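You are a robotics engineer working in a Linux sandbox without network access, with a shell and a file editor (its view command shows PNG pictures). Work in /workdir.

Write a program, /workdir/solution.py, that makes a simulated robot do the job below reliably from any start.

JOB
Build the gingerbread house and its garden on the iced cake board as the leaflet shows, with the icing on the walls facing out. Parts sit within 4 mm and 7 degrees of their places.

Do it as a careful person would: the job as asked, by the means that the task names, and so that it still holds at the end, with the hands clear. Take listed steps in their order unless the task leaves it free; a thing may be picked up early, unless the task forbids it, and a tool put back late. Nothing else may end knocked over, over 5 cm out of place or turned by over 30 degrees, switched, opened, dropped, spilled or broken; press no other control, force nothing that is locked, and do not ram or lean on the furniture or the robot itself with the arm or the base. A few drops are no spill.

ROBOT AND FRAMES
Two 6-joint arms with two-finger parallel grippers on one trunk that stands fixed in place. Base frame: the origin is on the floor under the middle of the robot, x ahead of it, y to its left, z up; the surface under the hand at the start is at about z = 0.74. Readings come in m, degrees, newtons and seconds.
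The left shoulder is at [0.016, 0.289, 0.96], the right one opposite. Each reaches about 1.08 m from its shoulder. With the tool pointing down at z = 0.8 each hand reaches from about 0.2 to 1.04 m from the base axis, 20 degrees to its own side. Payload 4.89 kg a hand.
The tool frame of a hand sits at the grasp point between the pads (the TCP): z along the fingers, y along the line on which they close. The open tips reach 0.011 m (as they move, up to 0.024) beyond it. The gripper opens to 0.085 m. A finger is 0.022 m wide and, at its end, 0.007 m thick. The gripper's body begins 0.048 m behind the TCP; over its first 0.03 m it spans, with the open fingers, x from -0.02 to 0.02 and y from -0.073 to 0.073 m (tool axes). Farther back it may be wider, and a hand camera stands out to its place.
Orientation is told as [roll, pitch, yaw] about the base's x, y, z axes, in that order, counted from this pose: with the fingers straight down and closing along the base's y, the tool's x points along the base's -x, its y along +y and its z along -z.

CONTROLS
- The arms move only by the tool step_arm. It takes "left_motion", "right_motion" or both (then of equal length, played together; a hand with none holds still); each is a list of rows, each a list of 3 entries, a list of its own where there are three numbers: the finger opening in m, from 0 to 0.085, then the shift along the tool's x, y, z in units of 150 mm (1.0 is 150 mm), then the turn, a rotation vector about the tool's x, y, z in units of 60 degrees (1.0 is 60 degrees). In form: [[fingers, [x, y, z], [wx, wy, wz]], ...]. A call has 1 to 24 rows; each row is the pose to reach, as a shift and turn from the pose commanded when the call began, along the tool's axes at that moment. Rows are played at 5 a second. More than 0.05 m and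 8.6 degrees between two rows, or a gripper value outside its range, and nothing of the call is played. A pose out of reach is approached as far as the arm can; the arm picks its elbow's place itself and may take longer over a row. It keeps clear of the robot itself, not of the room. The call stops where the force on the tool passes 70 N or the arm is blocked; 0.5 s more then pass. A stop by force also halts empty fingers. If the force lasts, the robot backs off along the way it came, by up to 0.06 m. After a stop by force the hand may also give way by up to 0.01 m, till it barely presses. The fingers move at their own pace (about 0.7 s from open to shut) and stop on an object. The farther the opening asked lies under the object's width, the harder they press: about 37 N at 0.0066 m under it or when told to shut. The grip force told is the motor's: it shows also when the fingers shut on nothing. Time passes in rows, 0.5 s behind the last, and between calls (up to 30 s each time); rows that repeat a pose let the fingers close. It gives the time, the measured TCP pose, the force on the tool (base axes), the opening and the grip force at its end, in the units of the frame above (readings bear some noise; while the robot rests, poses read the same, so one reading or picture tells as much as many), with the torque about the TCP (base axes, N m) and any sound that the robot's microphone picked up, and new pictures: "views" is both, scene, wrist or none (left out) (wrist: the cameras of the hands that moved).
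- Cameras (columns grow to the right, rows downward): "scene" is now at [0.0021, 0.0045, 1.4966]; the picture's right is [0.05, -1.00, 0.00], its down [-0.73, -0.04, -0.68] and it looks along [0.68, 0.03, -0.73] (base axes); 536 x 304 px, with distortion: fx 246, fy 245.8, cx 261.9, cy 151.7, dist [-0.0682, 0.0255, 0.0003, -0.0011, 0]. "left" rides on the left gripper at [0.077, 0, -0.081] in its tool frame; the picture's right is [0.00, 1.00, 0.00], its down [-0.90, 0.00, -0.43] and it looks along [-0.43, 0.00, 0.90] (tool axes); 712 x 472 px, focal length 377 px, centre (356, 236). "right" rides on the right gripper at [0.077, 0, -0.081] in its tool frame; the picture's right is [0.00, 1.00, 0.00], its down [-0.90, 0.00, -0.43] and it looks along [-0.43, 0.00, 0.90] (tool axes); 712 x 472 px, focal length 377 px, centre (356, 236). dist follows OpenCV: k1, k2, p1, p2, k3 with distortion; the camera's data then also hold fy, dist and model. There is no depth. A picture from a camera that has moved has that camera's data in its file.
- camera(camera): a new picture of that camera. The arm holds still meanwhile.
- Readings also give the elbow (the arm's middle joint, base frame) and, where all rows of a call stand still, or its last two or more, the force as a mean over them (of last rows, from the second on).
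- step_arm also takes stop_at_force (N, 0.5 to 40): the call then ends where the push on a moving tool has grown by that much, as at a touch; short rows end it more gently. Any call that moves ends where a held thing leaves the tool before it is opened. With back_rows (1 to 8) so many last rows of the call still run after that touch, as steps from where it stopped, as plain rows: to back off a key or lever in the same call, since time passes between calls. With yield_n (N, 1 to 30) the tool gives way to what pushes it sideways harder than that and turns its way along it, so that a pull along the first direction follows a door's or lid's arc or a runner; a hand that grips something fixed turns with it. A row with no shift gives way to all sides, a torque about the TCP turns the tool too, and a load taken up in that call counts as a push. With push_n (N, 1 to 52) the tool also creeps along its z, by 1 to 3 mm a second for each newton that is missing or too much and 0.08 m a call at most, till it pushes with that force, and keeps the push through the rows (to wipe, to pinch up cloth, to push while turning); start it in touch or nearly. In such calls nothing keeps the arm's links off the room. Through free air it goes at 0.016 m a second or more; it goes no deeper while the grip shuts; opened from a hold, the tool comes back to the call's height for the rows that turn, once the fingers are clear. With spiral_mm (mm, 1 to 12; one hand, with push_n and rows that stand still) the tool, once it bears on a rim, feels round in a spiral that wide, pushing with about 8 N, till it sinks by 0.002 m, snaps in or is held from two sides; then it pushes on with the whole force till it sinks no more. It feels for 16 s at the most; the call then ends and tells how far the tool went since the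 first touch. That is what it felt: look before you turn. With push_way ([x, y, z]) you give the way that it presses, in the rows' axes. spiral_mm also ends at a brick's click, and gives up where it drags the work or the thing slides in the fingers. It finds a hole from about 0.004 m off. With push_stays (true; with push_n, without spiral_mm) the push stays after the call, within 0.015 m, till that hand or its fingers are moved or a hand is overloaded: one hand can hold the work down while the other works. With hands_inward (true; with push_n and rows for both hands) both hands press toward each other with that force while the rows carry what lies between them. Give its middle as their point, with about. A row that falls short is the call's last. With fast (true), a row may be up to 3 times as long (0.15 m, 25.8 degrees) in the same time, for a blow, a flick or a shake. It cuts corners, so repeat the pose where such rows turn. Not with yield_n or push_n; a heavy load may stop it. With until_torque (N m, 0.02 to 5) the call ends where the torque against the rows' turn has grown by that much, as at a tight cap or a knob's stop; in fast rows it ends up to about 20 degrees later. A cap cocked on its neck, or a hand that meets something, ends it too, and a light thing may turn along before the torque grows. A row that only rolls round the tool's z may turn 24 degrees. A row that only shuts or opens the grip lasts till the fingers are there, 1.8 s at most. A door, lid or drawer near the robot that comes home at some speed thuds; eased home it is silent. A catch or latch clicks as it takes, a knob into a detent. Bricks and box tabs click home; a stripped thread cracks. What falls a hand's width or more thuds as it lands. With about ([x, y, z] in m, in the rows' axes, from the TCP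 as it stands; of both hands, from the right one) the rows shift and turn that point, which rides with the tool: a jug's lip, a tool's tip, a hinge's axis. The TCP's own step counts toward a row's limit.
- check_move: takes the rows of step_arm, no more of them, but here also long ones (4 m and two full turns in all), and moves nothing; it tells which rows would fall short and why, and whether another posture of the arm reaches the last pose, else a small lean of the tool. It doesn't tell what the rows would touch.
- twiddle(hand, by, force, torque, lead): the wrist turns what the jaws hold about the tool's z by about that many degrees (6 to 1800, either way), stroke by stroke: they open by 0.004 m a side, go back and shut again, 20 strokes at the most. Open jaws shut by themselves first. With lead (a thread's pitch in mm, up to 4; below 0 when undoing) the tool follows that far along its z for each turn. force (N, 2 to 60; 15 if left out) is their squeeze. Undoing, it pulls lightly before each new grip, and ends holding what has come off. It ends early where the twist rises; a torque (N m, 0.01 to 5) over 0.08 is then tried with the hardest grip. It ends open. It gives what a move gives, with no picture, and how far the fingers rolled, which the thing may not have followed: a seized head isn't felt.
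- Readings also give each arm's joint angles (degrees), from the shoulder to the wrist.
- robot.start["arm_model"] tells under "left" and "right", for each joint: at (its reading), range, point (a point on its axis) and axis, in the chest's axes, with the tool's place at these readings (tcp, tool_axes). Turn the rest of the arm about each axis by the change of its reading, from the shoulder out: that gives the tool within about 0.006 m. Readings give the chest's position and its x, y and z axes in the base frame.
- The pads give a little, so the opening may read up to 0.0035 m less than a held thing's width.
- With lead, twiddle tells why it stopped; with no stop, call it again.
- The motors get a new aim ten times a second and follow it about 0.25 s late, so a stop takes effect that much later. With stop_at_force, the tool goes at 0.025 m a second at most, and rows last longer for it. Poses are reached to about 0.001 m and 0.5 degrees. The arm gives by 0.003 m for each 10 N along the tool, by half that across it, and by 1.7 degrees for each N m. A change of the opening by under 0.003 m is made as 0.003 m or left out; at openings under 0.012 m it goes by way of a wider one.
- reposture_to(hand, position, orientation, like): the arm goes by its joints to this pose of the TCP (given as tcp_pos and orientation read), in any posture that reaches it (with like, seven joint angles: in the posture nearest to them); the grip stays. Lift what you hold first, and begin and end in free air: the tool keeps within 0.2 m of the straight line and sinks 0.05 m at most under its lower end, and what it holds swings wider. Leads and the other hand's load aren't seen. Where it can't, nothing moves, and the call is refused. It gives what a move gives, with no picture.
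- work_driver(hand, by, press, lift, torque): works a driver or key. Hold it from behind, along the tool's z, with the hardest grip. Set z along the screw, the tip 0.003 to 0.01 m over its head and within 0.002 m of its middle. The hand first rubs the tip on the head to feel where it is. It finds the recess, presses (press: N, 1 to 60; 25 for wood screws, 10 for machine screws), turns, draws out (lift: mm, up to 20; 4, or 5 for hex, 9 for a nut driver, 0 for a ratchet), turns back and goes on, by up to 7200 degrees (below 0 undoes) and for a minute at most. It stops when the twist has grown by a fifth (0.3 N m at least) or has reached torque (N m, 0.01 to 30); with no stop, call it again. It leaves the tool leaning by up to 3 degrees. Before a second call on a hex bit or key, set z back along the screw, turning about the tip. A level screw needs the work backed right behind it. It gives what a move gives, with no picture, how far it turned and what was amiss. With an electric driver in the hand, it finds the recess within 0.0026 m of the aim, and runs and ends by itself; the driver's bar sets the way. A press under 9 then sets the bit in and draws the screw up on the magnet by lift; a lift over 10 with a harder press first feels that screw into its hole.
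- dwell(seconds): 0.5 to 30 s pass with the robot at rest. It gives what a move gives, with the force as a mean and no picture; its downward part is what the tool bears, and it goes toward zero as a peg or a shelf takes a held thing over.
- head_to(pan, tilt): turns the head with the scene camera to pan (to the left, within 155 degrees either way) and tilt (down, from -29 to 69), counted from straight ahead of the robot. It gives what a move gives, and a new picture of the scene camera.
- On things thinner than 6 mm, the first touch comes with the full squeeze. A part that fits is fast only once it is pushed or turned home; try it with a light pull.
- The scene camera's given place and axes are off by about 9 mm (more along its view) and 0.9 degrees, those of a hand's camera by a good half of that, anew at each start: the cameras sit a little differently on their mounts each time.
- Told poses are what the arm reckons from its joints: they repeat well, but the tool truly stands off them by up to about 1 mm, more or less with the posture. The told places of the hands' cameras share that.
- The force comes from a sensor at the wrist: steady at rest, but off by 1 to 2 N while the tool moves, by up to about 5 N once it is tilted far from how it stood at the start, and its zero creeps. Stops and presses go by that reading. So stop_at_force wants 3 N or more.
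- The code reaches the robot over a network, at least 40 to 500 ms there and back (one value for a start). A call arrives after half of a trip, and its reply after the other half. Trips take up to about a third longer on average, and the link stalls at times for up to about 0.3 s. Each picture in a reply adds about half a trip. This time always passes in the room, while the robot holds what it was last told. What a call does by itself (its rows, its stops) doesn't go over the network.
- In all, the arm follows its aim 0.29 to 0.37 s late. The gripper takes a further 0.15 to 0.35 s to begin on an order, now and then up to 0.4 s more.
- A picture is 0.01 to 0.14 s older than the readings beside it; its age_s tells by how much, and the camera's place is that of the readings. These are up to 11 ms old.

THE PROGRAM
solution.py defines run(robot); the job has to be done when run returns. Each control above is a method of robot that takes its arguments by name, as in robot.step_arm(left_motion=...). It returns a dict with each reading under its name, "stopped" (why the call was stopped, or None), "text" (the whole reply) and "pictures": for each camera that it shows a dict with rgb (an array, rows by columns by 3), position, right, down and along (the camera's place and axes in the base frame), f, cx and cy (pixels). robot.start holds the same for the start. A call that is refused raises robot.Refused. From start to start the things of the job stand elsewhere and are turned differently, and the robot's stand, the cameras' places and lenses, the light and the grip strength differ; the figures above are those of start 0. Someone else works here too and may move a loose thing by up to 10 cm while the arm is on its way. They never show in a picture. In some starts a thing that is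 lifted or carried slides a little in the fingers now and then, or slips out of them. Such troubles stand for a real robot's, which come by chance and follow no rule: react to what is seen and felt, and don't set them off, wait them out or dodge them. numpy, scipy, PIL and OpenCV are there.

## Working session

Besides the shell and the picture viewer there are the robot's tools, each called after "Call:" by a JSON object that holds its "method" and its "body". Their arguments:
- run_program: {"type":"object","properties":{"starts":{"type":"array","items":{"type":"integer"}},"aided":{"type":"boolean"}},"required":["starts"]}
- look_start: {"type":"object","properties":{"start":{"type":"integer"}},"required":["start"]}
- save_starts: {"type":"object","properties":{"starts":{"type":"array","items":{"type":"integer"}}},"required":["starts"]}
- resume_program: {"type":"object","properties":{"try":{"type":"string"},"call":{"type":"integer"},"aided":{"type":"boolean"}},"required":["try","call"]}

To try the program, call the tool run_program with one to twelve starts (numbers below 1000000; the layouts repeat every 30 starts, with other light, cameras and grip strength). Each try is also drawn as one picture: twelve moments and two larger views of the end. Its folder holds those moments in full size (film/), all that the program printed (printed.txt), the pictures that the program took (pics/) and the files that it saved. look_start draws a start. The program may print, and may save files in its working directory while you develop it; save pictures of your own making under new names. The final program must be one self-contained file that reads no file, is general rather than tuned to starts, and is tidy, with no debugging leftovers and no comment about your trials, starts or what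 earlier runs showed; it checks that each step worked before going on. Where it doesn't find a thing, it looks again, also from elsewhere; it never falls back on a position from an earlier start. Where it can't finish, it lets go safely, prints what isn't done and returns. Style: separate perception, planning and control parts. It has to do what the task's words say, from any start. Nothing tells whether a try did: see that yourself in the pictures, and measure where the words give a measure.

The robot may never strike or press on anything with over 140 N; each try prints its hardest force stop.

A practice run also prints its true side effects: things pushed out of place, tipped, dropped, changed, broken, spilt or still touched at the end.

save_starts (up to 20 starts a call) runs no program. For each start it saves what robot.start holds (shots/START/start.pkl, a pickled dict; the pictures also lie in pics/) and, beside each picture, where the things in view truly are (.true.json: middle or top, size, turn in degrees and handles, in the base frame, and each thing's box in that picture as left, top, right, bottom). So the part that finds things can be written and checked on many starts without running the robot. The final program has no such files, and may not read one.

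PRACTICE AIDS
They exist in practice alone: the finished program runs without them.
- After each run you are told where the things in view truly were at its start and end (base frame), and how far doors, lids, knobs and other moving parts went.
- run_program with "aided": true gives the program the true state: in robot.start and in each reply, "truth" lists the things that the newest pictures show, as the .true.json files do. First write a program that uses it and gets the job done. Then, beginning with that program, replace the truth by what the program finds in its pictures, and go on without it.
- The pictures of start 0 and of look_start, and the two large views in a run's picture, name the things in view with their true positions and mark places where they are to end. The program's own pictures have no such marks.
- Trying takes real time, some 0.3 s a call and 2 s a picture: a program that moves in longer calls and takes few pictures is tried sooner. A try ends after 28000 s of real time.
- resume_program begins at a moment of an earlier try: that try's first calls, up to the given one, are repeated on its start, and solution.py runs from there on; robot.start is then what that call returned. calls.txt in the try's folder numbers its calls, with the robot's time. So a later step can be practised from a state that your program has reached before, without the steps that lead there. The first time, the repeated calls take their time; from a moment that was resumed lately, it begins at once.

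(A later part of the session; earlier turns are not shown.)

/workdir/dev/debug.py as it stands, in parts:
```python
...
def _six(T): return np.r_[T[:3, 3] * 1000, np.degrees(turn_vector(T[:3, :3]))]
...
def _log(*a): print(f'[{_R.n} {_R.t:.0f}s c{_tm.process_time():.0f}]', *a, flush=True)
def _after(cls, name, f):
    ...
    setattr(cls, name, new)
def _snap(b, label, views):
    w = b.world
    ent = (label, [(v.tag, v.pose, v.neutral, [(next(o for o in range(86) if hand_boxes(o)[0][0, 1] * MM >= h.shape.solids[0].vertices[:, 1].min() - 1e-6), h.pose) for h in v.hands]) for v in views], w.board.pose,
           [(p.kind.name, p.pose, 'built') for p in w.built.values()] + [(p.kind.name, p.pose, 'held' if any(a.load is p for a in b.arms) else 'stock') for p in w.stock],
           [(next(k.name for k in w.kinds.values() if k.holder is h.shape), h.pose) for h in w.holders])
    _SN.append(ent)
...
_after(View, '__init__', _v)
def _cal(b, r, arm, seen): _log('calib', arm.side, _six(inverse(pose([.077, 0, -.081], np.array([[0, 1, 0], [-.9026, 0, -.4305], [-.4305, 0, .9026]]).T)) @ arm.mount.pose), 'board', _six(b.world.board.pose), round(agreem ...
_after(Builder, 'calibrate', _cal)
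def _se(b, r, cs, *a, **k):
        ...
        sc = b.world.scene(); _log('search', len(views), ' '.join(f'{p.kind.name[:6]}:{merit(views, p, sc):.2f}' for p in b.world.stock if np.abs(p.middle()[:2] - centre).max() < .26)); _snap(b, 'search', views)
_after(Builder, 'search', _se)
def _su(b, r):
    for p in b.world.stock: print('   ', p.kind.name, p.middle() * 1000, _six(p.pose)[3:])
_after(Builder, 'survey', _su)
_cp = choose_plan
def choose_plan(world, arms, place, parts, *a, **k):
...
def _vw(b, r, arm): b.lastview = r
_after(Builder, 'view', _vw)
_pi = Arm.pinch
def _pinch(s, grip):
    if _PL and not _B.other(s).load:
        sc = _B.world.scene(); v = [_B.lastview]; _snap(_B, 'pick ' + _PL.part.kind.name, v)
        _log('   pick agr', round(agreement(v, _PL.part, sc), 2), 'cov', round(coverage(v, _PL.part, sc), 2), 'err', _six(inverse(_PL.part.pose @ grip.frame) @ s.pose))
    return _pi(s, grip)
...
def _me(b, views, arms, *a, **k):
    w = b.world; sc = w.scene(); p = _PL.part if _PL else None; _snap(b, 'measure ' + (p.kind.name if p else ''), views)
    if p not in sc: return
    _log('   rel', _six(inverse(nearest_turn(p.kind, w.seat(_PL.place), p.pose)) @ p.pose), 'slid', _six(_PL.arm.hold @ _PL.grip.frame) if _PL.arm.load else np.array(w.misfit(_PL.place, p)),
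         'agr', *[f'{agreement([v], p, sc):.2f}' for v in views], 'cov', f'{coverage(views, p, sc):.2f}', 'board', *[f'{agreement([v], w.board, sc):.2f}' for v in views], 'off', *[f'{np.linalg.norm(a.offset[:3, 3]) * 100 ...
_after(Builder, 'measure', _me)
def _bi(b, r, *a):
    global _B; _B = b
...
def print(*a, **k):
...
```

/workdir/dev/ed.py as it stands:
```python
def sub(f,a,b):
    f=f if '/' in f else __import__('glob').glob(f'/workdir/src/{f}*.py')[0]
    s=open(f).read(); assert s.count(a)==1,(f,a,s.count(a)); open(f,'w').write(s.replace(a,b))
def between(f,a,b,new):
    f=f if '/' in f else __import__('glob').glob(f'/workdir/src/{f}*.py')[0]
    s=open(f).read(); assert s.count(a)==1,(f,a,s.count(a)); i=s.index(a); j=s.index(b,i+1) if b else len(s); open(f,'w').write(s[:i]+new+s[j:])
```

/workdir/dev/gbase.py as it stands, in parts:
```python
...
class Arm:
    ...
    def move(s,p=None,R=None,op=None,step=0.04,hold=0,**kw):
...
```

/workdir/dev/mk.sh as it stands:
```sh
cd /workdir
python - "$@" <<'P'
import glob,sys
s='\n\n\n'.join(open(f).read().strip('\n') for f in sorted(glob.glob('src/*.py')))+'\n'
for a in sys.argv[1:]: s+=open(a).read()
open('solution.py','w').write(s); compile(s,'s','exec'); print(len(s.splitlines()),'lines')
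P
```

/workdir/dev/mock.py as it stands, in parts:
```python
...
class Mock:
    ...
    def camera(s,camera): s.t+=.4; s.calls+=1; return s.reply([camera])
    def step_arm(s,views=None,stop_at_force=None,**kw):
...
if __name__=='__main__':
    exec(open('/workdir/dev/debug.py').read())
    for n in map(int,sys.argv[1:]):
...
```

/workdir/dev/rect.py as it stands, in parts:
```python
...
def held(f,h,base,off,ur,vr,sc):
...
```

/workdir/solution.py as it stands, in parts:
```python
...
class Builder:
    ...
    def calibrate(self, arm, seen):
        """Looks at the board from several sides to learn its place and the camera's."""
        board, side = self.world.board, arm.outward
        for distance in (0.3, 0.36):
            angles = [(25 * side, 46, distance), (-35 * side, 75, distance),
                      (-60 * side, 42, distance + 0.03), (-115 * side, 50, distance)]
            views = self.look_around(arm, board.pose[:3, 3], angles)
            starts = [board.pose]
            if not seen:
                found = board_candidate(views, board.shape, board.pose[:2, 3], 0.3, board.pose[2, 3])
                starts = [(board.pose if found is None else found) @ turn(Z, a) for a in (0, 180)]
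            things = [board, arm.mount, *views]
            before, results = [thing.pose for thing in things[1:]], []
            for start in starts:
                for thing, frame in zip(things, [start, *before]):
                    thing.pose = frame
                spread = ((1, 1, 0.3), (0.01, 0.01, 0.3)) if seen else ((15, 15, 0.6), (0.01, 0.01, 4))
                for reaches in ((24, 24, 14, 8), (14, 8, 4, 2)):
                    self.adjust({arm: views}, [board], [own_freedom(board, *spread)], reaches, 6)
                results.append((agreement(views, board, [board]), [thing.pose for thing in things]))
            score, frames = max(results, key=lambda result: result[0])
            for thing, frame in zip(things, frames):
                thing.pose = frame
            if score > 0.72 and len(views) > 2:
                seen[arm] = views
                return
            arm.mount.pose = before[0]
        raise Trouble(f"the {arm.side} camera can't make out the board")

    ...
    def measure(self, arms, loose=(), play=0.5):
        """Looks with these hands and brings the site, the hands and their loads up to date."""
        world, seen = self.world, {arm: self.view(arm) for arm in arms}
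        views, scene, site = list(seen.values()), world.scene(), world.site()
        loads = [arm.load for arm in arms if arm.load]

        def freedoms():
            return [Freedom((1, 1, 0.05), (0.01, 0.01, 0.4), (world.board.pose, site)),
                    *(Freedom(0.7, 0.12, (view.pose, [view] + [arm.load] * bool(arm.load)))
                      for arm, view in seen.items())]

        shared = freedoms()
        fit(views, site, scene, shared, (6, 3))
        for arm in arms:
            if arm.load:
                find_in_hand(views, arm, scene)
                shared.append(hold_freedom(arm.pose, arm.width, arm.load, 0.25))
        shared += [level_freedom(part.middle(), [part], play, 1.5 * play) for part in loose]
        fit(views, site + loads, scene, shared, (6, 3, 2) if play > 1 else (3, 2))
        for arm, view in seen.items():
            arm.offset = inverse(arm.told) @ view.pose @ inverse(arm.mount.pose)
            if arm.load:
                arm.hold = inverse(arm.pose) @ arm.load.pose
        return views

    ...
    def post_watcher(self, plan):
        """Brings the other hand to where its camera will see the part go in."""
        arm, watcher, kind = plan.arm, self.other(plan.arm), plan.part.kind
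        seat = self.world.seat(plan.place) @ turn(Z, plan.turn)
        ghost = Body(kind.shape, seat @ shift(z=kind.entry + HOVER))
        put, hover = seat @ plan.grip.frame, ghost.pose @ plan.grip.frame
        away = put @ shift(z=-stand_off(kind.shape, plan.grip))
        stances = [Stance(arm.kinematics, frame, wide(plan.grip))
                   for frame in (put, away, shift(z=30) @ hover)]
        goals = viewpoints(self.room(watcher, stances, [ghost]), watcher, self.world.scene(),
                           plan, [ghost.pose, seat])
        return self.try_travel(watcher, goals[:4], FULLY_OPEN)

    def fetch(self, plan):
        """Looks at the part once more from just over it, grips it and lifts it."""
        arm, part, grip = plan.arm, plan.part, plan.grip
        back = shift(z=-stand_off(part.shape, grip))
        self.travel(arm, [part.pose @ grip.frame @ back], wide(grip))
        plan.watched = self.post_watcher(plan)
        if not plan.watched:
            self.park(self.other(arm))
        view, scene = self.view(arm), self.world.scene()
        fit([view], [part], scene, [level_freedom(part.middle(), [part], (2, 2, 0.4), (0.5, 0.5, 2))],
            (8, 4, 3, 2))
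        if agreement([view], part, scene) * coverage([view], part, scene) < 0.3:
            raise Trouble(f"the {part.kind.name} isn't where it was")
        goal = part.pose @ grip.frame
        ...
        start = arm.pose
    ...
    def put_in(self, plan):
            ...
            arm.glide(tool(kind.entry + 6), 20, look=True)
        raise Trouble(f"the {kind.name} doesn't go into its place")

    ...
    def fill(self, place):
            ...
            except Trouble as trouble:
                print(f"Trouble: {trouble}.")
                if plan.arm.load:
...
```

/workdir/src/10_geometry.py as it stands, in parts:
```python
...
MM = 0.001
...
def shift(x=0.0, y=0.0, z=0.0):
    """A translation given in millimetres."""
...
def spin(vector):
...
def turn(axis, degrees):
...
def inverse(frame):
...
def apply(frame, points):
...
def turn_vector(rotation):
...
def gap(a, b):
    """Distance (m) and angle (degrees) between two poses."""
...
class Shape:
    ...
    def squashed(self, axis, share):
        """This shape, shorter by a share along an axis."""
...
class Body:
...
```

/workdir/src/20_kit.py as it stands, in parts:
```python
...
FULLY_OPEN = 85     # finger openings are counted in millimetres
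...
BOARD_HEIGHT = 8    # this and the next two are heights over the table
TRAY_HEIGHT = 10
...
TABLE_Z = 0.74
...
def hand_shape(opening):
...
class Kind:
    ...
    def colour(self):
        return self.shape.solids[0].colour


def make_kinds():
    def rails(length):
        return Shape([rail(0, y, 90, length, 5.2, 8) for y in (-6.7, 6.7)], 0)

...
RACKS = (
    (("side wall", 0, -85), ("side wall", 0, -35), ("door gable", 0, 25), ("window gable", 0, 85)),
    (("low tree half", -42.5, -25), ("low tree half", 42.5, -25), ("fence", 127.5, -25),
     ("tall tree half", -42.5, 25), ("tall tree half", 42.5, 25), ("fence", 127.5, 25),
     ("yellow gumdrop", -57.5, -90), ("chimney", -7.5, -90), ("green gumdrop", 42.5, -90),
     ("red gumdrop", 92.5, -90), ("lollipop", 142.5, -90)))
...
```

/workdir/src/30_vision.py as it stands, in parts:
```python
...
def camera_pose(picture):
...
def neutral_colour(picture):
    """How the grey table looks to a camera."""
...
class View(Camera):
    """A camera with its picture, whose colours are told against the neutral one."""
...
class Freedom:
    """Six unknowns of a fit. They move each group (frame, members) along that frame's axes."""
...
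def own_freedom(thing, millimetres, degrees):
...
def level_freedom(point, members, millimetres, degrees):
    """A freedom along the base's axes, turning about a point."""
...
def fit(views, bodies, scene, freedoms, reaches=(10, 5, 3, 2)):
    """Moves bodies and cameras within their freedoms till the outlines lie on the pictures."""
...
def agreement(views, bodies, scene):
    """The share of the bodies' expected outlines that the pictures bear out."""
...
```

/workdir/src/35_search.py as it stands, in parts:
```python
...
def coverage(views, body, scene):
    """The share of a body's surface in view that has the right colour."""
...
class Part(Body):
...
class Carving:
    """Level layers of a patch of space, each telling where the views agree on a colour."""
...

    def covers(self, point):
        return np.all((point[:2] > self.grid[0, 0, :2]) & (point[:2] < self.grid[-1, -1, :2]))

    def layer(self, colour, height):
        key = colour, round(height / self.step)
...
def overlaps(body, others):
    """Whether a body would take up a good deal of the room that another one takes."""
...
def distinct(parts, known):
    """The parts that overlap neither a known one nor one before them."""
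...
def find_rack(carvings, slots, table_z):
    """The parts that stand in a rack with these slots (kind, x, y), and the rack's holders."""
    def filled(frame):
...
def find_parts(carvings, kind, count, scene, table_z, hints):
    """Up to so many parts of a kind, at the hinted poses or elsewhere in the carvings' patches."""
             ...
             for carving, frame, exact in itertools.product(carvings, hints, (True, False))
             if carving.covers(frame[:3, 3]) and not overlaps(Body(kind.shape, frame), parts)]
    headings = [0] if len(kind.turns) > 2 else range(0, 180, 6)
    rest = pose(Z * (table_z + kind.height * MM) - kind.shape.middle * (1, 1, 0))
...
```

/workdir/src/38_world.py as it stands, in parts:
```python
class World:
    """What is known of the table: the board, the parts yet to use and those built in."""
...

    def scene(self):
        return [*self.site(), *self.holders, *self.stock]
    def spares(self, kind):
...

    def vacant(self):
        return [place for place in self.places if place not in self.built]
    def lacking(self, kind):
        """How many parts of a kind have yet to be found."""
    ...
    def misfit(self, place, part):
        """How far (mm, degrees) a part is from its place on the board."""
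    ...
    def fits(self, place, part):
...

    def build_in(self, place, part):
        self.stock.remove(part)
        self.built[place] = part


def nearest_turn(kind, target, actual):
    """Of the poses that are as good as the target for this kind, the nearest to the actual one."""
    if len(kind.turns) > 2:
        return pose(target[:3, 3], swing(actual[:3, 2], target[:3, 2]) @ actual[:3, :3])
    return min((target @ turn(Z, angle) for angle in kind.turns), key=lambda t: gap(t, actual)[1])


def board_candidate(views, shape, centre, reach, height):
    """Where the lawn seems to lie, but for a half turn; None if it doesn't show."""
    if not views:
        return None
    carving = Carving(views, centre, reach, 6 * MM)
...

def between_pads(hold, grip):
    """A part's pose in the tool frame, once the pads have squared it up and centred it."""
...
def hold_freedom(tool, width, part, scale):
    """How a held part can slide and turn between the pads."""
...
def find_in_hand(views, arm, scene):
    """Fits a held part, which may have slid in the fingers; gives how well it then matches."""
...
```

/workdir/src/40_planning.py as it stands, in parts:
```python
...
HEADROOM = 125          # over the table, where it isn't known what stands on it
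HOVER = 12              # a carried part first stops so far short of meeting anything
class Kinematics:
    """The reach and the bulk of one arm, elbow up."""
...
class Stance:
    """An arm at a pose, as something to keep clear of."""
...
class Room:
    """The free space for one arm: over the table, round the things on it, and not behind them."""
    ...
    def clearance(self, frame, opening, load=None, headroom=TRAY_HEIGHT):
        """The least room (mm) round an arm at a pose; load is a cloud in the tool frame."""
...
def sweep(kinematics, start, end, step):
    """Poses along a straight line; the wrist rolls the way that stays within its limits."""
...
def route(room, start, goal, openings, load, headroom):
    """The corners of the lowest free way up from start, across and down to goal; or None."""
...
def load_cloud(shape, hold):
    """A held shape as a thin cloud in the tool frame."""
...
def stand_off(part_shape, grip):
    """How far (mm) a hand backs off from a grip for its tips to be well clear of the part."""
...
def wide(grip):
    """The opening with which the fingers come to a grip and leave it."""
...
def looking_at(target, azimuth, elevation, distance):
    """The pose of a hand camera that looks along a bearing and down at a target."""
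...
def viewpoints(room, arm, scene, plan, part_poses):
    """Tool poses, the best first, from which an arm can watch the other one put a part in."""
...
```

```bash
cd /workdir && cat > src/50_control.py <<'E'
# ======================================================================================
# Control
# ======================================================================================

class Trouble(Exception):
    """A step didn't work out."""


def steps(start, goal, speed):
    """The rows of a straight move at so many millimetres a second."""
    distance, angle = gap(start, goal)
    count = int(max(5 * distance / MM / speed, angle / 3)) + 1
    twist = turn_vector(start[:3, :3].T @ goal[:3, :3])
    return [pose(start[:3, 3] + share * (goal - start)[:3, 3], start[:3, :3] @ spin(share * twist))
            for share in np.arange(1, count + 1) / count]


class Arm:
    """One arm with its gripper and camera."""

    def __init__(self, robot, side):
        start = robot.start
        self.robot, self.side = robot, side
        self.outward = 1 if side == "left" else -1
        chest = pose(start["chest position"], np.array(start["chest axes"]).T)
        self.kinematics = Kinematics(start["arm_model"][side], chest)
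        self.offset = np.eye(4)     # from the told pose to the one that the camera bears out
        self.load = self.hold = None    # the part in the fingers, and its pose in the tool frame
        self.read(start)
        self.opening = min(FULLY_OPEN, round(self.width))
        self.lens = self.picture or robot.camera(camera=side)["pictures"][side]
        self.mount = Body(None, inverse(self.pose) @ camera_pose(self.lens))
        self.neutral = neutral_colour(self.lens)

    def read(self, reply):
        angles = Rotation.from_euler("xyz", reply[self.side + "_orientation"], degrees=True)
        self.told = pose(reply[self.side + "_tcp_pos"], angles.as_matrix() * (-1, 1, -1))
        self.width = reply[self.side + "_opening"] / MM
        self.squeeze = reply[self.side + "_gripper_force"]
        self.picture = (reply.get("pictures") or {}).get(self.side)
        if self.load:
            self.load.pose = self.pose @ self.hold

    @property
    def pose(self):
        return self.told @ self.offset

    def stance(self):
        return Stance(self.kinematics, self.pose, round(self.width))

    def hand(self):
        return Body(hand_shape(round(self.width)), self.pose)

    def send(self, origin, frames, **options):
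        """Plays one call's worth of poses; gives why it was stopped, if it was."""
        moves = [inverse(origin) @ frame for frame in frames]
        rows = [[self.opening * MM, (move[:3, 3] / 0.15).tolist(),
                 (np.degrees(turn_vector(move[:3, :3])) / 60).tolist()] for move in moves]
        try:
            reply = self.robot.step_arm(**{self.side + "_motion": rows}, **options)
        except self.robot.Refused as refusal:
            raise Trouble(f"a move of the {self.side} arm was refused ({refusal})") from refusal
        self.read(reply)
        return reply["stopped"] or ""

    def play(self, frames, guard=None, look=False):
        """Moves through poses, one a row. True unless a touch of guard newtons ended it."""
        frames = list(frames) + list(frames[-1:]) * (2 if look else 1)
        origin, options = self.pose, {"stop_at_force": guard} if guard else {}
        while frames:
            batch, frames = frames[:21], frames[21:]
            if look and not frames:
                options["views"] = "wrist"
            stopped = self.send(origin, batch, **options)
            slipped = "left the tool" in stopped
            if slipped and self.load:
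                raise Trouble(f"the {self.forget_load().kind.name} slipped out of the fingers")
            if slipped or stopped and guard:
                self.picture = None
                return False
            distance, angle = gap(self.pose, batch[-1])
            if stopped or distance > 8 * MM or angle > 3:
                raise Trouble(f"the {self.side} arm didn't get through ({stopped})")
            origin = batch[-1]
        return True

    def follow(self, corners, opening=None, look=False):
        """Travels through free air."""
        self.opening = opening or self.opening
        frames = []
        for a, b in zip([self.pose, *corners], corners):
            frames += frames[-1:] + sweep(self.kinematics, a, b, 36 if self.load else 47)
        self.play(frames or [self.pose], look=look)

    def glide(self, goal, speed, guard=None, look=False):
        """A short straight move at so many millimetres a second."""
        return self.play(steps(self.pose, goal, speed), guard, look)

    def settle(self, goal, speed, guard):
        """Glides to a pose and takes up what the arm falls short of it."""
        for _ in range(3):
            if not self.glide(goal, speed, guard):
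                return False
            distance, angle = gap(self.pose, goal)
            if distance < 0.5 * MM and angle < 0.4:
                break
        return True

    def lower(self, near, home, look=False):
        """Sets a load down: slowly to a pose near its seat, then creeping on till it touches."""
        self.play(steps(self.pose, near, 12) + steps(near, home, 5), 3.5, look)

    def fingers(self, opening):
        self.opening = opening
        return self.play([self.pose])

    def pinch(self, grip):
        """Shuts just enough, as the parts are brittle. True if the part is then held.

        So light a squeeze differs from one closing to the next, so the fingers open and
        close again till it is firm enough.
        """
        ask = grip.width - (0.65 if grip.width < 10 else 1.15)
        for attempt in range(8):
            if attempt:
                self.fingers(min(FULLY_OPEN, grip.width + 7 + 0.37 * attempt))
            if self.fingers(ask) and self.squeeze > grip.force * (1 - 0.07 * attempt):
                return abs(self.width - grip.width) < 2.5
            if self.width < grip.width - 1.3 and self.squeeze < 0.4:
                break
        return False

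    def take(self, part, grip):
        """Comes in along the fingers and grips a part."""
        start, goal = self.pose, part.pose @ grip.frame
        if not (self.glide(goal @ shift(z=-4), 25, 5) and self.settle(goal, 15, 5)
                and self.pinch(grip)):
            self.fingers(wide(grip))
            self.glide(start, 40)
            raise Trouble(f"the fingers got no hold of the {part.kind.name}")
        self.load, self.hold = part, between_pads(inverse(self.pose) @ part.pose, grip)
        if part.kind.give:
            part.shape = part.kind.shape.squashed(self.hold[1, :3], part.kind.give)

    def forget_load(self):
        part, self.load = self.load, None
        part.shape = part.kind.shape
        return part

    def let_go(self, grip, look=False):
        """Opens and backs off along the fingers."""
        part = self.forget_load()
        self.fingers(wide(grip) - 4)
        self.glide(self.pose @ shift(z=-stand_off(part.shape, grip)), 50, look=look)


class Crew:
    """Both arms, kept clear of each other and of the things on the table."""

    def __init__(self, robot, world):
        self.robot, self.world = robot, world
        self.arms = [Arm(robot, "left"), Arm(robot, "right")]

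    def other(self, arm):
        return self.arms[arm is self.arms[0]]

    def room(self, arm, stances=(), extra=()):
        stances = [self.other(arm).stance(), *stances]
        return Room(self.world, arm.kinematics, stances, [arm.load], extra)

    def try_travel(self, arm, goals, opening=None, look=False, headroom=TRAY_HEIGHT):
        """Takes an arm to the first of the goals to which there is a free way."""
        room = self.room(arm)
        load = load_cloud(arm.load.shape, arm.hold) if arm.load else None
        openings = round(arm.width), round(opening or arm.width)
        for goal in goals:
            if arm.kinematics.reaches(goal) and room.clearance(goal, openings[1], load) > 0:
                corners = route(room, arm.pose, goal, openings, load, headroom)
                if corners is not None:
                    arm.offset = np.eye(4)
                    arm.follow(corners, opening, look)
                    return True
        return False

    def travel(self, arm, goal, opening=None, look=False):
        """Takes an arm to a goal; if need be, the other one makes way."""
        if not self.try_travel(arm, [goal], opening, look):
            self.park(self.other(arm))
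            if not self.try_travel(arm, [goal], opening, look):
                raise Trouble(f"the {arm.side} arm has no free way")

    def park(self, arm):
        """Takes an arm up and to its own side, clear of the board."""
        goals, roll = [], np.clip(arm.kinematics.roll(arm.pose), -90, 90)
        for back, out, up in itertools.product((0.12, 0.2), (0.4, 0.3), (0.26, 0.33)):
            place = self.world.board.pose[:3, 3] + (-back, arm.outward * out, up)
            goals.append(arm.kinematics.tool(np.maximum(place, (0.42, -1, 0)), -Z, roll))
        return self.try_travel(arm, goals, headroom=HEADROOM)

    def park_both(self):
        for arm in [arm for arm in self.arms if not self.park(arm)]:
            self.park(arm)

    def view(self, arm):
        picture = arm.picture or self.robot.camera(camera=arm.side)["pictures"][arm.side]
        arm.picture = None
        return View(picture, arm.pose @ arm.mount.pose, arm.neutral, [a.hand() for a in self.arms])

    def look_around(self, arm, target, distance, angles):
        """Views of a point from about these (azimuth, elevation), as far as they can be had.

        The azimuths are those of the left arm; the right one mirrors them.
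        """
        views, room = [], self.room(arm)
        for azimuth, elevation in angles:
            eyes = [looking_at(target, azimuth * arm.outward * share, elevation + steeper, reach)
                    for share, steeper, reach in itertools.product(
                        (1, 0.7, 0.4), (0, -12, 12, -24), (distance, distance + 0.05))]
            goals = [eye @ inverse(arm.mount.pose) for eye in eyes]
            goals = [goal for goal in goals
                     if room.clearance(goal, FULLY_OPEN, headroom=HEADROOM) > 12]
            if self.try_travel(arm, goals, FULLY_OPEN, True, HEADROOM):
                views.append(self.view(arm))
        return views

    def head_views(self):
        """Views from the head: first as the robot stands, then others with the arms aside."""
        picture = self.robot.start["pictures"]["scene"]
        for pan, tilt in ((0, 48), (0, 55), (30, 50), (-30, 50), (0, 65), (0, 48)):
            yield View(picture, camera_pose(picture), neutral_colour(picture),
                       [arm.hand() for arm in self.arms])
            for arm in self.arms:
                aside = np.array([0.5, 0.45 * arm.outward, TABLE_Z + 0.35])
                arm.follow([arm.kinematics.tool(aside, -Z, 0)])
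            picture = self.robot.head_to(pan=pan, tilt=tilt)["pictures"]["scene"]
E
cat > src/60_job.py <<'E'
# ======================================================================================
# The job
# ======================================================================================

class BoardMoved(Trouble):
    """The board doesn't show where it should."""


class Surveyor:
    """Takes the cameras to where they are needed, and keeps the world up to date."""

    ROUND_BOARD = (25, 46), (-35, 75), (-60, 42), (-115, 50)
    ROUND_TRAY = (-65, 55), (-15, 72), (10, 48), (55, 55)
    BESIDE_BOARD = (0, 0.33, 0), (-0.1, 0.38, 20), (0.08, 0.28, -20), (-0.15, 0.1, 10)

    def __init__(self, world, crew):
        self.world, self.crew = world, crew

    def survey(self):
        """Calibrates the hands' cameras, and finds the board and the parts."""
        world, seen = self.world, self.find_board()
        for ahead, out, twist in self.BESIDE_BOARD:
            carvings = self.look_beside_board(ahead, out, twist)
            for arm, carving in zip(self.crew.arms, carvings):
                seen[arm] = seen[arm][:len(self.ROUND_BOARD)] + carving.views
            self.take_stock(carvings)
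            if not any(world.lacking(kind) for kind in world.kinds.values()):
                break
        freedoms = [level_freedom(part.middle(), [part], (2, 2, 0.5), 2) for part in world.stock]
        freedoms.append(own_freedom(world.board, (1, 1, 0.3), (0.02, 0.02, 0.3)))
        fit_cameras(seen, [world.board, *world.stock], world.scene(), freedoms, (3, 2), 1.5)

    def find_board(self):
        """Finds the board roughly from the head, then exactly; gives each hand's views of it."""
        board = self.world.board
        for view, distance in zip(self.crew.head_views(), itertools.cycle((0.3, 0.36))):
            board.pose = board_candidate([view], board.shape, (0.65, 0), 0.6,
                                         TABLE_Z + BOARD_HEIGHT * MM)
            seen = {}
            if board.pose is not None and all(self.calibrate(arm, seen, distance)
                                              for arm in self.crew.arms):
                return seen
        raise Trouble("the cake board can't be made out")

    def calibrate(self, arm, seen, distance):
        """Looks at the board from several sides to learn its place and the camera's."""
        board = self.world.board
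        self.crew.park(self.crew.other(arm))
        views = self.crew.look_around(arm, board.pose[:3, 3], distance, self.ROUND_BOARD)
        starts, spread = [board.pose], ((1, 1, 0.3), (0.01, 0.01, 0.3))
        if not seen:
            starts, spread = board_guesses(views, board), ((15, 15, 0.6), (0.01, 0.01, 4))

        def attempt(start):
            board.pose = start
            for reaches in ((24, 24, 14, 8), (14, 8, 4, 2)):
                fit_cameras({arm: views}, [board], [board], [own_freedom(board, *spread)], reaches, 6)
            return agreement(views, [board], [board])

        seen[arm] = views
        return len(views) > 2 and keep_best(attempt, starts, [board, arm.mount, *views], 0.72)

    def follow_board(self, arm):
        """Finds the board again, with all that stands on it."""
        world, site = self.world, self.world.site()
        self.crew.park_both()
        views = self.crew.look_around(arm, world.board.pose[:3, 3], 0.38, self.ROUND_BOARD)

        def attempt(start):
            motion = start @ inverse(world.board.pose)
            for body in site:
                body.pose = motion @ body.pose
            for reaches in ((24, 14, 8), (8, 4, 2)):
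                fit(views, site, world.scene(), [world.site_freedom(15, 4)], reaches)
            return agreement(views, site, world.scene())

        if not keep_best(attempt, [world.board.pose, *board_guesses(views, world.board)], site, 0.6):
            raise Trouble("the cake board can't be made out")

    def look_over(self, arm, spot, twist):
        centre = np.array([*spot[:2], self.world.table_z + 0.03])
        angles = [(azimuth + twist, elevation) for azimuth, elevation in self.ROUND_TRAY]
        return Carving(self.crew.look_around(arm, centre, 0.36, angles), centre, 0.26)

    def look_beside_board(self, ahead, out, twist):
        self.crew.park_both()
        middle = self.world.board.pose[:2, 3]
        return [self.look_over(arm, middle + (ahead, arm.outward * out), twist)
                for arm in self.crew.arms]

    def take_stock(self, carvings, hints=()):
        """Adds to the stock the lacking parts that the carvings show; hints are likely parts."""
        world, carvings = self.world, [carving for carving in carvings if carving.views]
        for rack in RACKS:
            slots = [(world.kinds[name], x, y) for name, x, y in rack]
            if not world.slots(slots[0][0]):
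                parts, holders = find_rack(carvings, slots, world.table_z)
                world.stock += distinct(parts, world.stock)
                world.holders += holders
        for kind in world.kinds.values():
            if world.lacking(kind) > 0:
                likely = world.slots(kind) + [hint.pose for hint in hints if hint.kind is kind]
                world.stock += find_parts(carvings, kind, world.lacking(kind), world.scene(),
                                          world.table_z, likely)

    def look_for(self, kind, poses, twist):
        """Searches for a lacking part: round these poses, then all about the board."""
        hints, carvings = [Part(kind.shape, frame, kind) for frame in poses], []
        for spot in [hint.middle() for hint in hints]:
            if self.world.lacking(kind) > 0 and not (carvings and carvings[0].covers(spot, 0.12)):
                self.crew.park_both()
                carvings = [self.look_over(self.crew.arms[int(spot[1] < 0)], spot, twist)]
                self.take_stock(carvings, hints)
        for ahead, out, own_twist in self.BESIDE_BOARD:
            if self.world.lacking(kind) > 0:
                self.take_stock(self.look_beside_board(ahead, out, own_twist + twist), hints)

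    def pin_down(self, arm, part):
        """Looks at a part from close by; gives by how many millimetres it was off."""
        view, scene, before = self.crew.view(arm), self.world.scene(), part.corners()
        freedom = level_freedom(part.middle(), [part], (2, 2, 0.4), (0.5, 0.5, 2))
        fit([view], [part], scene, [freedom], (8, 4, 3, 2))
        if agreement([view], [part], scene) * coverage([view], part, scene) < 0.3:
            raise Trouble(f"the {part.kind.name} isn't where it was")
        return np.linalg.norm(part.corners() - before, axis=1).max() / MM

    def measure(self, arms, loose=(), play=0.5):
        """Looks with these hands and brings the site, the hands and their loads up to date."""
        world, seen = self.world, {arm: self.crew.view(arm) for arm in arms}
        views, scene, site = list(seen.values()), world.scene(), world.site()
        carriers = [arm for arm in arms if arm.load]
        freedoms = [world.site_freedom(1, 0.4)]
        freedoms += [Freedom(0.7, 0.12, (view.pose, [view] + [arm.load] * (arm in carriers)))
                     for arm, view in seen.items()]
        fit(views, site, scene, freedoms, (6, 3))
        if agreement(views, site, scene) < 0.5:
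            raise BoardMoved("the cake board isn't where it was")
        for arm in carriers:
            if find_in_hand(views, arm, scene) < 0.2:
                raise Trouble(f"the {arm.load.kind.name} doesn't sit in the fingers as it should")
            freedoms.append(hold_freedom(arm.pose, arm.width, arm.load, 0.25))
        freedoms += [level_freedom(part.middle(), [part], play, 1.5 * play) for part in loose]
        fit(views, site + [arm.load for arm in carriers], scene, freedoms,
            (6, 3, 2) if play > 1 else (3, 2))
        for arm, view in seen.items():
            arm.offset = inverse(arm.told) @ view.pose @ inverse(arm.mount.pose)
            if arm.load:
                arm.hold = inverse(arm.pose) @ arm.load.pose
        return views

    def inspect(self):
        """Looks the work over from all round, and takes back what doesn't sit in its place."""
        world, views = self.world, []
        for arm in self.crew.arms:
            self.crew.park_both()
            views += self.crew.look_around(arm, world.board.pose[:3, 3] + 0.05 * Z, 0.31,
                                           self.ROUND_BOARD)
        freedoms = [world.site_freedom(1, 0.4), *(own_freedom(view, 0.7, 0.12) for view in views)]
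        fit(views, world.site(), world.scene(), freedoms, (6, 3))
        if agreement(views, world.site(), world.scene()) < 0.5:
            self.follow_board(self.crew.arms[0])
            return
        freedoms += [level_freedom(part.middle(), [part], 1, 1.5) for part in world.built.values()]
        fit(views, world.site(), world.scene(), freedoms, (4, 2))
        for place, part in list(world.built.items()):
            if coverage(views, part, world.scene()) < 0.5:
                del world.built[place]
            elif not world.fits(place, part) and not world.carries(place):
                world.take_out(place)


class Builder:
    """Puts the parts in their places, one after the other."""

    def __init__(self, robot):
        self.world = World()
        self.crew = Crew(robot, self.world)
        self.surveyor = Surveyor(self.world, self.crew)

    def post_watcher(self, plan):
        """Brings the other hand to where its camera will see the part go in."""
        arm, watcher, kind = plan.arm, self.crew.other(plan.arm), plan.part.kind
        seat = self.world.seat(plan.place) @ turn(Z, plan.turn)
        ghost = Body(kind.shape, seat @ shift(z=kind.entry + HOVER))
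        put, hover = seat @ plan.grip.frame, ghost.pose @ plan.grip.frame
        away = put @ shift(z=-stand_off(kind.shape, plan.grip))
        stances = [Stance(arm.kinematics, frame, wide(plan.grip))
                   for frame in (put, away, shift(z=30) @ hover)]
        goals = viewpoints(self.crew.room(watcher, stances, [ghost]), watcher, self.world.scene(),
                           plan, [ghost.pose, seat])
        return self.crew.try_travel(watcher, goals[:4], FULLY_OPEN)

    def fetch(self, plan):
        """Lines the hand up over the part, grips it and lifts it."""
        arm, part, grip = plan.arm, plan.part, plan.grip
        over = grip.frame @ shift(z=-stand_off(part.shape, grip))
        self.crew.travel(arm, part.pose @ over, wide(grip))
        plan.watched = self.post_watcher(plan)
        if not plan.watched:
            self.crew.park(self.crew.other(arm))
        for _ in range(4):
            if self.surveyor.pin_down(arm, part) < 2:
                break
            arm.glide(part.pose @ over, 25, 5, look=True)
        plan.origin = part.pose
        arm.take(part, grip)
        seated = self.world.misfit(plan.place, part)[0] < 20
        way, height = (part.pose[:3, 2], part.kind.entry + HOVER) if seated else (Z, 40)
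        start = arm.pose
        arm.play([shift(*way * rise) @ start for rise in (1.5, 4, 8, *np.arange(13, height + 6, 7))])

    def carry(self, plan):
        """Takes the part to over its place, following the board if that has been moved."""
        arm, watcher = plan.arm, self.crew.other(plan.arm)
        hover = turn(Z, plan.turn) @ shift(z=plan.part.kind.entry + HOVER)
        for _ in range(3):
            try:
                if plan.watched:
                    self.surveyor.measure([watcher])
                goal = self.world.seat(plan.place) @ hover @ inverse(arm.hold)
                self.crew.travel(arm, goal, look=True)
                plan.watched = plan.watched or self.post_watcher(plan)
                self.surveyor.measure(self.crew.arms, self.world.supports(plan.place))
                return
            except BoardMoved:
                self.surveyor.follow_board(watcher)
                plan.watched = self.post_watcher(plan)
        raise Trouble("the cake board doesn't stay in view")

    def put_in(self, plan):
        """Lines the part up and lowers it till it sits; if it catches, tries a little aside."""
        arm, part, kind = plan.arm, plan.part, plan.part.kind

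        def measure():
            self.surveyor.measure(self.crew.arms, self.world.supports(plan.place))

        def seat():
            return nearest_turn(kind, self.world.seat(plan.place), part.pose)

        def tool(height, aside=(0, 0)):
            return seat() @ shift(*aside, height) @ inverse(arm.hold)

        def short_of_seat():
            corners = kind.shape.corners * (not kind.round)
            return (apply(inverse(seat()) @ part.pose, corners) - corners)[:, 2].max() / MM

        for aside in ((0, 0), (0, 0), (1, 0), (-1, 0), (0, 1), (0, -1)):
            if gap(arm.pose, tool(kind.entry + HOVER))[1] > 3:
                arm.glide(tool(kind.entry + HOVER), 25, 4, look=True)
                measure()
            if arm.settle(tool(kind.entry + 3, aside), 20, 4):
                arm.lower(tool(2, aside), tool(-0.3, aside), look=True)
            measure()
            if short_of_seat() < 1.6:
                return
            arm.glide(tool(kind.entry + 6), 20, look=True)
            measure()
        raise Trouble(f"the {kind.name} doesn't go into its place")

    def release(self, plan):
        """Lets go of the part and sees that it stays in its place."""
        world, part = self.world, plan.part
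        plan.arm.let_go(plan.grip, look=True)
        world.build_in(plan.place, part)
        views = self.surveyor.measure(self.crew.arms, [part], play=2)
        if not world.fits(plan.place, part) or coverage(views, part, world.scene()) < 0.5:
            world.take_out(plan.place)
            raise Trouble(f"the {part.kind.name} doesn't seem to sit in its place")

    def put_back(self, plan):
        """Sets a held part down where it came from or, if there is no way, where it is."""
        arm, home = plan.arm, plan.origin @ inverse(plan.arm.hold)
        self.crew.park(self.crew.other(arm))
        if self.crew.try_travel(arm, [shift(z=height) @ home for height in (40, 80)]):
            arm.settle(shift(z=25) @ home, 20, 4)
        else:
            home = pose(Z * (self.world.table_z - arm.load.corners()[:, 2].min())) @ arm.pose
        arm.lower(shift(z=2) @ home, home)
        arm.let_go(plan.grip)

    def recover(self, plan, twist):
        """Frees the hand, and finds out where the part is now."""
        if plan.arm.load:
            self.put_back(plan)
        if plan.part in self.world.stock:
            self.crew.park_both()
            self.world.stock.remove(plan.part)
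            poses = [plan.part.pose, plan.origin, self.world.seat(plan.place)]
            self.surveyor.look_for(plan.part.kind, poses, twist)

    def fill(self, place):
        """Gets a part into a place, starting afresh if a step goes wrong."""
        world, plan, failures = self.world, None, []
        for twist in (0, 0, 15, -15, 8, -8):
            try:
                if plan:
                    self.recover(plan, twist)
                elif not world.spares(place.kind):
                    self.surveyor.look_for(place.kind, [world.seat(place)], twist)
                if world.accept(place):
                    return
                plan = choose_plan(world, self.crew.arms, place, failures)
                if not plan:
                    return
                failures.append((plan.arm, plan.grip))
                for step in (self.fetch, self.carry, self.put_in, self.release):
                    step(plan)
                return
            except Trouble as trouble:
                print(f"Trouble: {trouble}.")
        if plan and plan.arm.load:
            self.put_back(plan)

    def build(self):
        """Works through the leaflet, then sees to what an inspection finds amiss."""
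        self.surveyor.survey()
        for _ in range(2):
            for place in self.world.vacant():
                if all(support in self.world.built for support in place.supports):
                    self.fill(place)
            self.surveyor.inspect()
            if not self.world.vacant():
                break

    def stand_clear(self):
        for arm in self.crew.arms:
            if arm.load:
                down = pose(Z * (self.world.table_z - arm.load.corners()[:, 2].min())) @ arm.pose
                arm.forget_load()
                arm.lower(down, down)
                arm.fingers(min(FULLY_OPEN, round(arm.width) + 10))
        self.crew.park_both()

    def report(self):
        world = self.world
        for place in world.places:
            if place not in world.built:
                print(f"Not done: the place of a {place.kind.name} isn't filled.")
            elif not world.fits(place, world.built[place]):
                distance, angle = world.misfit(place, world.built[place])
                print(f"Not done: a {place.kind.name} is {distance:.1f} mm and {angle:.0f}° off.")
        print(f"{len(world.built)} of {len(world.places)} parts are built in.")


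def run(robot):
    builder = Builder(robot)
    for stage in (builder.build, builder.stand_clear):
        try:
            stage()
        except Trouble as trouble:
            print(f"Giving up: {trouble}.")
    builder.report()
E
cat > /tmp/e.py <<'E'
exec(open('dev/ed.py').read())
sub('20','''        return self.shape.solids[0].colour
''','''        return self.shape.solids[0].colour

    @property
    def round(self):
        return len(self.turns) > 2
''')
sub('35','[0] if len(kind.turns) > 2 else','[0] if kind.round else')
sub('38','    if len(kind.turns) > 2:','    if kind.round:')
between('35','    def covers(','    def layer(','''    def covers(self, point, reach):
        return np.linalg.norm(point[:2] - self.grid[..., :2].mean((0, 1))) < reach

''')
sub('35','carving.covers(frame[:3, 3]) and not overlaps(Body(kind.shape, frame), parts)]','carving.covers(frame[:3, 3], 0.3)\n             and not overlaps(Body(kind.shape, frame), parts)]')
between('38','    def build_in(','def nearest_turn','''    def build_in(self, place, part):
        self.stock.remove(part)
        self.built[place] = part

    def take_out(self, place):
        self.stock.append(self.built.pop(place))

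    def accept(self, place):
        """Counts a part that already sits in a place as built in. True if the place is filled."""
        for part in self.spares(place.kind):
            if self.fits(place, part):
                self.build_in(place, part)
        return place in self.built


''')
sub('38','''    def vacant(self):''','''    def slots(self, kind):
        return [holder.pose for holder in self.holders if holder.shape is kind.holder]

    def supports(self, place):
        return [self.built[support] for support in place.supports]

    def carries(self, place):
        return any(place in other.supports for other in self.built)

    def vacant(self):''')
sub('38','''    def scene(self):''','''    def site_freedom(self, millimetres, degrees):
        """How the board may slide on the table."""
        return Freedom((millimetres, millimetres, 0.05), (0.01, 0.01, degrees),
                       (self.board.pose, self.site()))

    def scene(self):''')
sub('38','def between_pads(','''def board_guesses(views, board):
    """Both ways round, where the views show the board near its known pose."""
    found = board_candidate(views, board.shape, board.pose[:2, 3], 0.3, board.pose[2, 3])
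    return [(board.pose if found is None else found) @ turn(Z, angle) for angle in (0, 180)]


def fit_cameras(seen, bodies, scene, freedoms, reaches, millimetres):
    """Fits bodies to the views that each arm has seen, and with them how its camera sits."""
    views = sum(seen.values(), [])
    mounts = [Freedom(millimetres, millimetres / 8, (arm.mount.pose, [arm.mount]),
                      *((view.pose, [view]) for view in own)) for arm, own in seen.items()]
    postures = [own_freedom(view, 0.4, 0.06) for view in views]
    fit(views, bodies, scene, freedoms + mounts + postures, reaches)


def keep_best(attempt, starts, things, least):
    """Leaves things as the best attempt put them; if none scored the least, as they were."""
    def restore(frames):
        for thing, frame in zip(things, frames):
            thing.pose = frame

    results = [(least, [thing.pose for thing in things])]
    for start in starts:
        restore(results[0][1])
        results.append((attempt(start), [thing.pose for thing in things]))
    score, frames = max(results, key=lambda result: result[0])
    restore(frames)
    return score > least


def between_pads(''')
s=open('dev/debug.py').read()
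s=s.replace("def _snap(b, label, views):\n    w = b.world","def _snap(b, label, views):\n    w = b.world; b = _B.crew")
s=s.replace("def _cal(b, r, arm, seen):","def _cal(b, r, arm, seen, d):").replace("agreement(seen[arm], b.world.board, [b.world.board])","agreement(seen[arm], [b.world.board], [b.world.board])")
s=s.replace("_after(Builder, 'calibrate'","_after(Surveyor, 'calibrate'").replace("_after(Builder, 'search'","_after(Surveyor, 'take_stock'").replace("_after(Builder, 'survey'","_after(Surveyor, 'survey'").replace("_after(Builder, 'view'","_after(Crew, 'view'").replace("_after(Builder, 'measure'","_after(Surveyor, 'measure'")
s=s.replace("_B.other(s)","_B.crew.other(s)").replace("_B.lastview","_B.crew.lastview").replace("agreement(v, _PL.part, sc)","agreement(v, [_PL.part], sc)").replace("agreement([v], p, sc)","agreement([v], [p], sc)").replace("agreement([v], w.board, sc)","agreement([v], [w.board], sc)")
s=s.replace("    if p not in sc: return\n","    if p not in sc or len(arms) < 2: return\n")
s=s.replace("def _bi(b","""_LV = []
def _la(b, r, *a): _LV.append(r); del _LV[:-2]
_after(Crew, 'look_around', _la)
def _in(b, r):
    w = b.world; v = sum(_LV, []); _snap(b, 'inspect', v); sc = w.scene()
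    _log('inspect', len(v), ' '.join('%s:%.1f/%.1f/%.2f' % (p.kind.name[:6], *w.misfit(pl, p), coverage(v, p, sc)) for pl, p in w.built.items()))
_after(Surveyor, 'inspect', _in)
_after(Surveyor, 'follow_board', lambda b, r, arm: (_snap(b, 'follow', _LV[-1]), print('Followed board', _six(b.world.board.pose))))
def _bi(b""")
open('dev/debug.py','w').write(s)
E
python /tmp/e.py; sh dev/mk.sh dev/debug.py; export OMP_NUM_THREADS=1 OPENBLAS_NUM_THREADS=1; (python dev/mock.py 0 > /tmp/m0.txt 2>&1 & python dev/mock.py 4 > /tmp/m4.txt 2>&1; wait); tail -n 4 /tmp/m0.txt /tmp/m4.txt | cut -c1-600; grep -h Trouble /tmp/m0.txt /tmp/m4.txt; awk 'length>100{print FILENAME":"FNR}' src/*
```

```text
2127 lines
==> /tmp/m0.txt <==
  File "/workdir/dev/mock.py", line 18, in __init__
    s.K=make_kinds(); s.places=make_places(s.K); s.board,s.parts=true_layout(n,s.K,board_shape()); s.holders=[h for p in s.parts for h in holder_of(p)]; s.look={k:iced(k) for k in s.K.values()}
                                                                                                                                          ^^^^^^^^^
NameError: name 'holder_of' is not defined

==> /tmp/m4.txt <==
  File "/workdir/dev/mock.py", line 18, in __init__
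    s.K=make_kinds(); s.places=make_places(s.K); s.board,s.parts=true_layout(n,s.K,board_shape()); s.holders=[h for p in s.parts for h in holder_of(p)]; s.look={k:iced(k) for k in s.K.values()}
                                                                                                                                          ^^^^^^^^^
NameError: name 'holder_of' is not defined
src/30_vision.py:112
src/30_vision.py:147
src/40_planning.py:166
src/60_job.py:57
src/60_job.py:77
src/60_job.py:210
```

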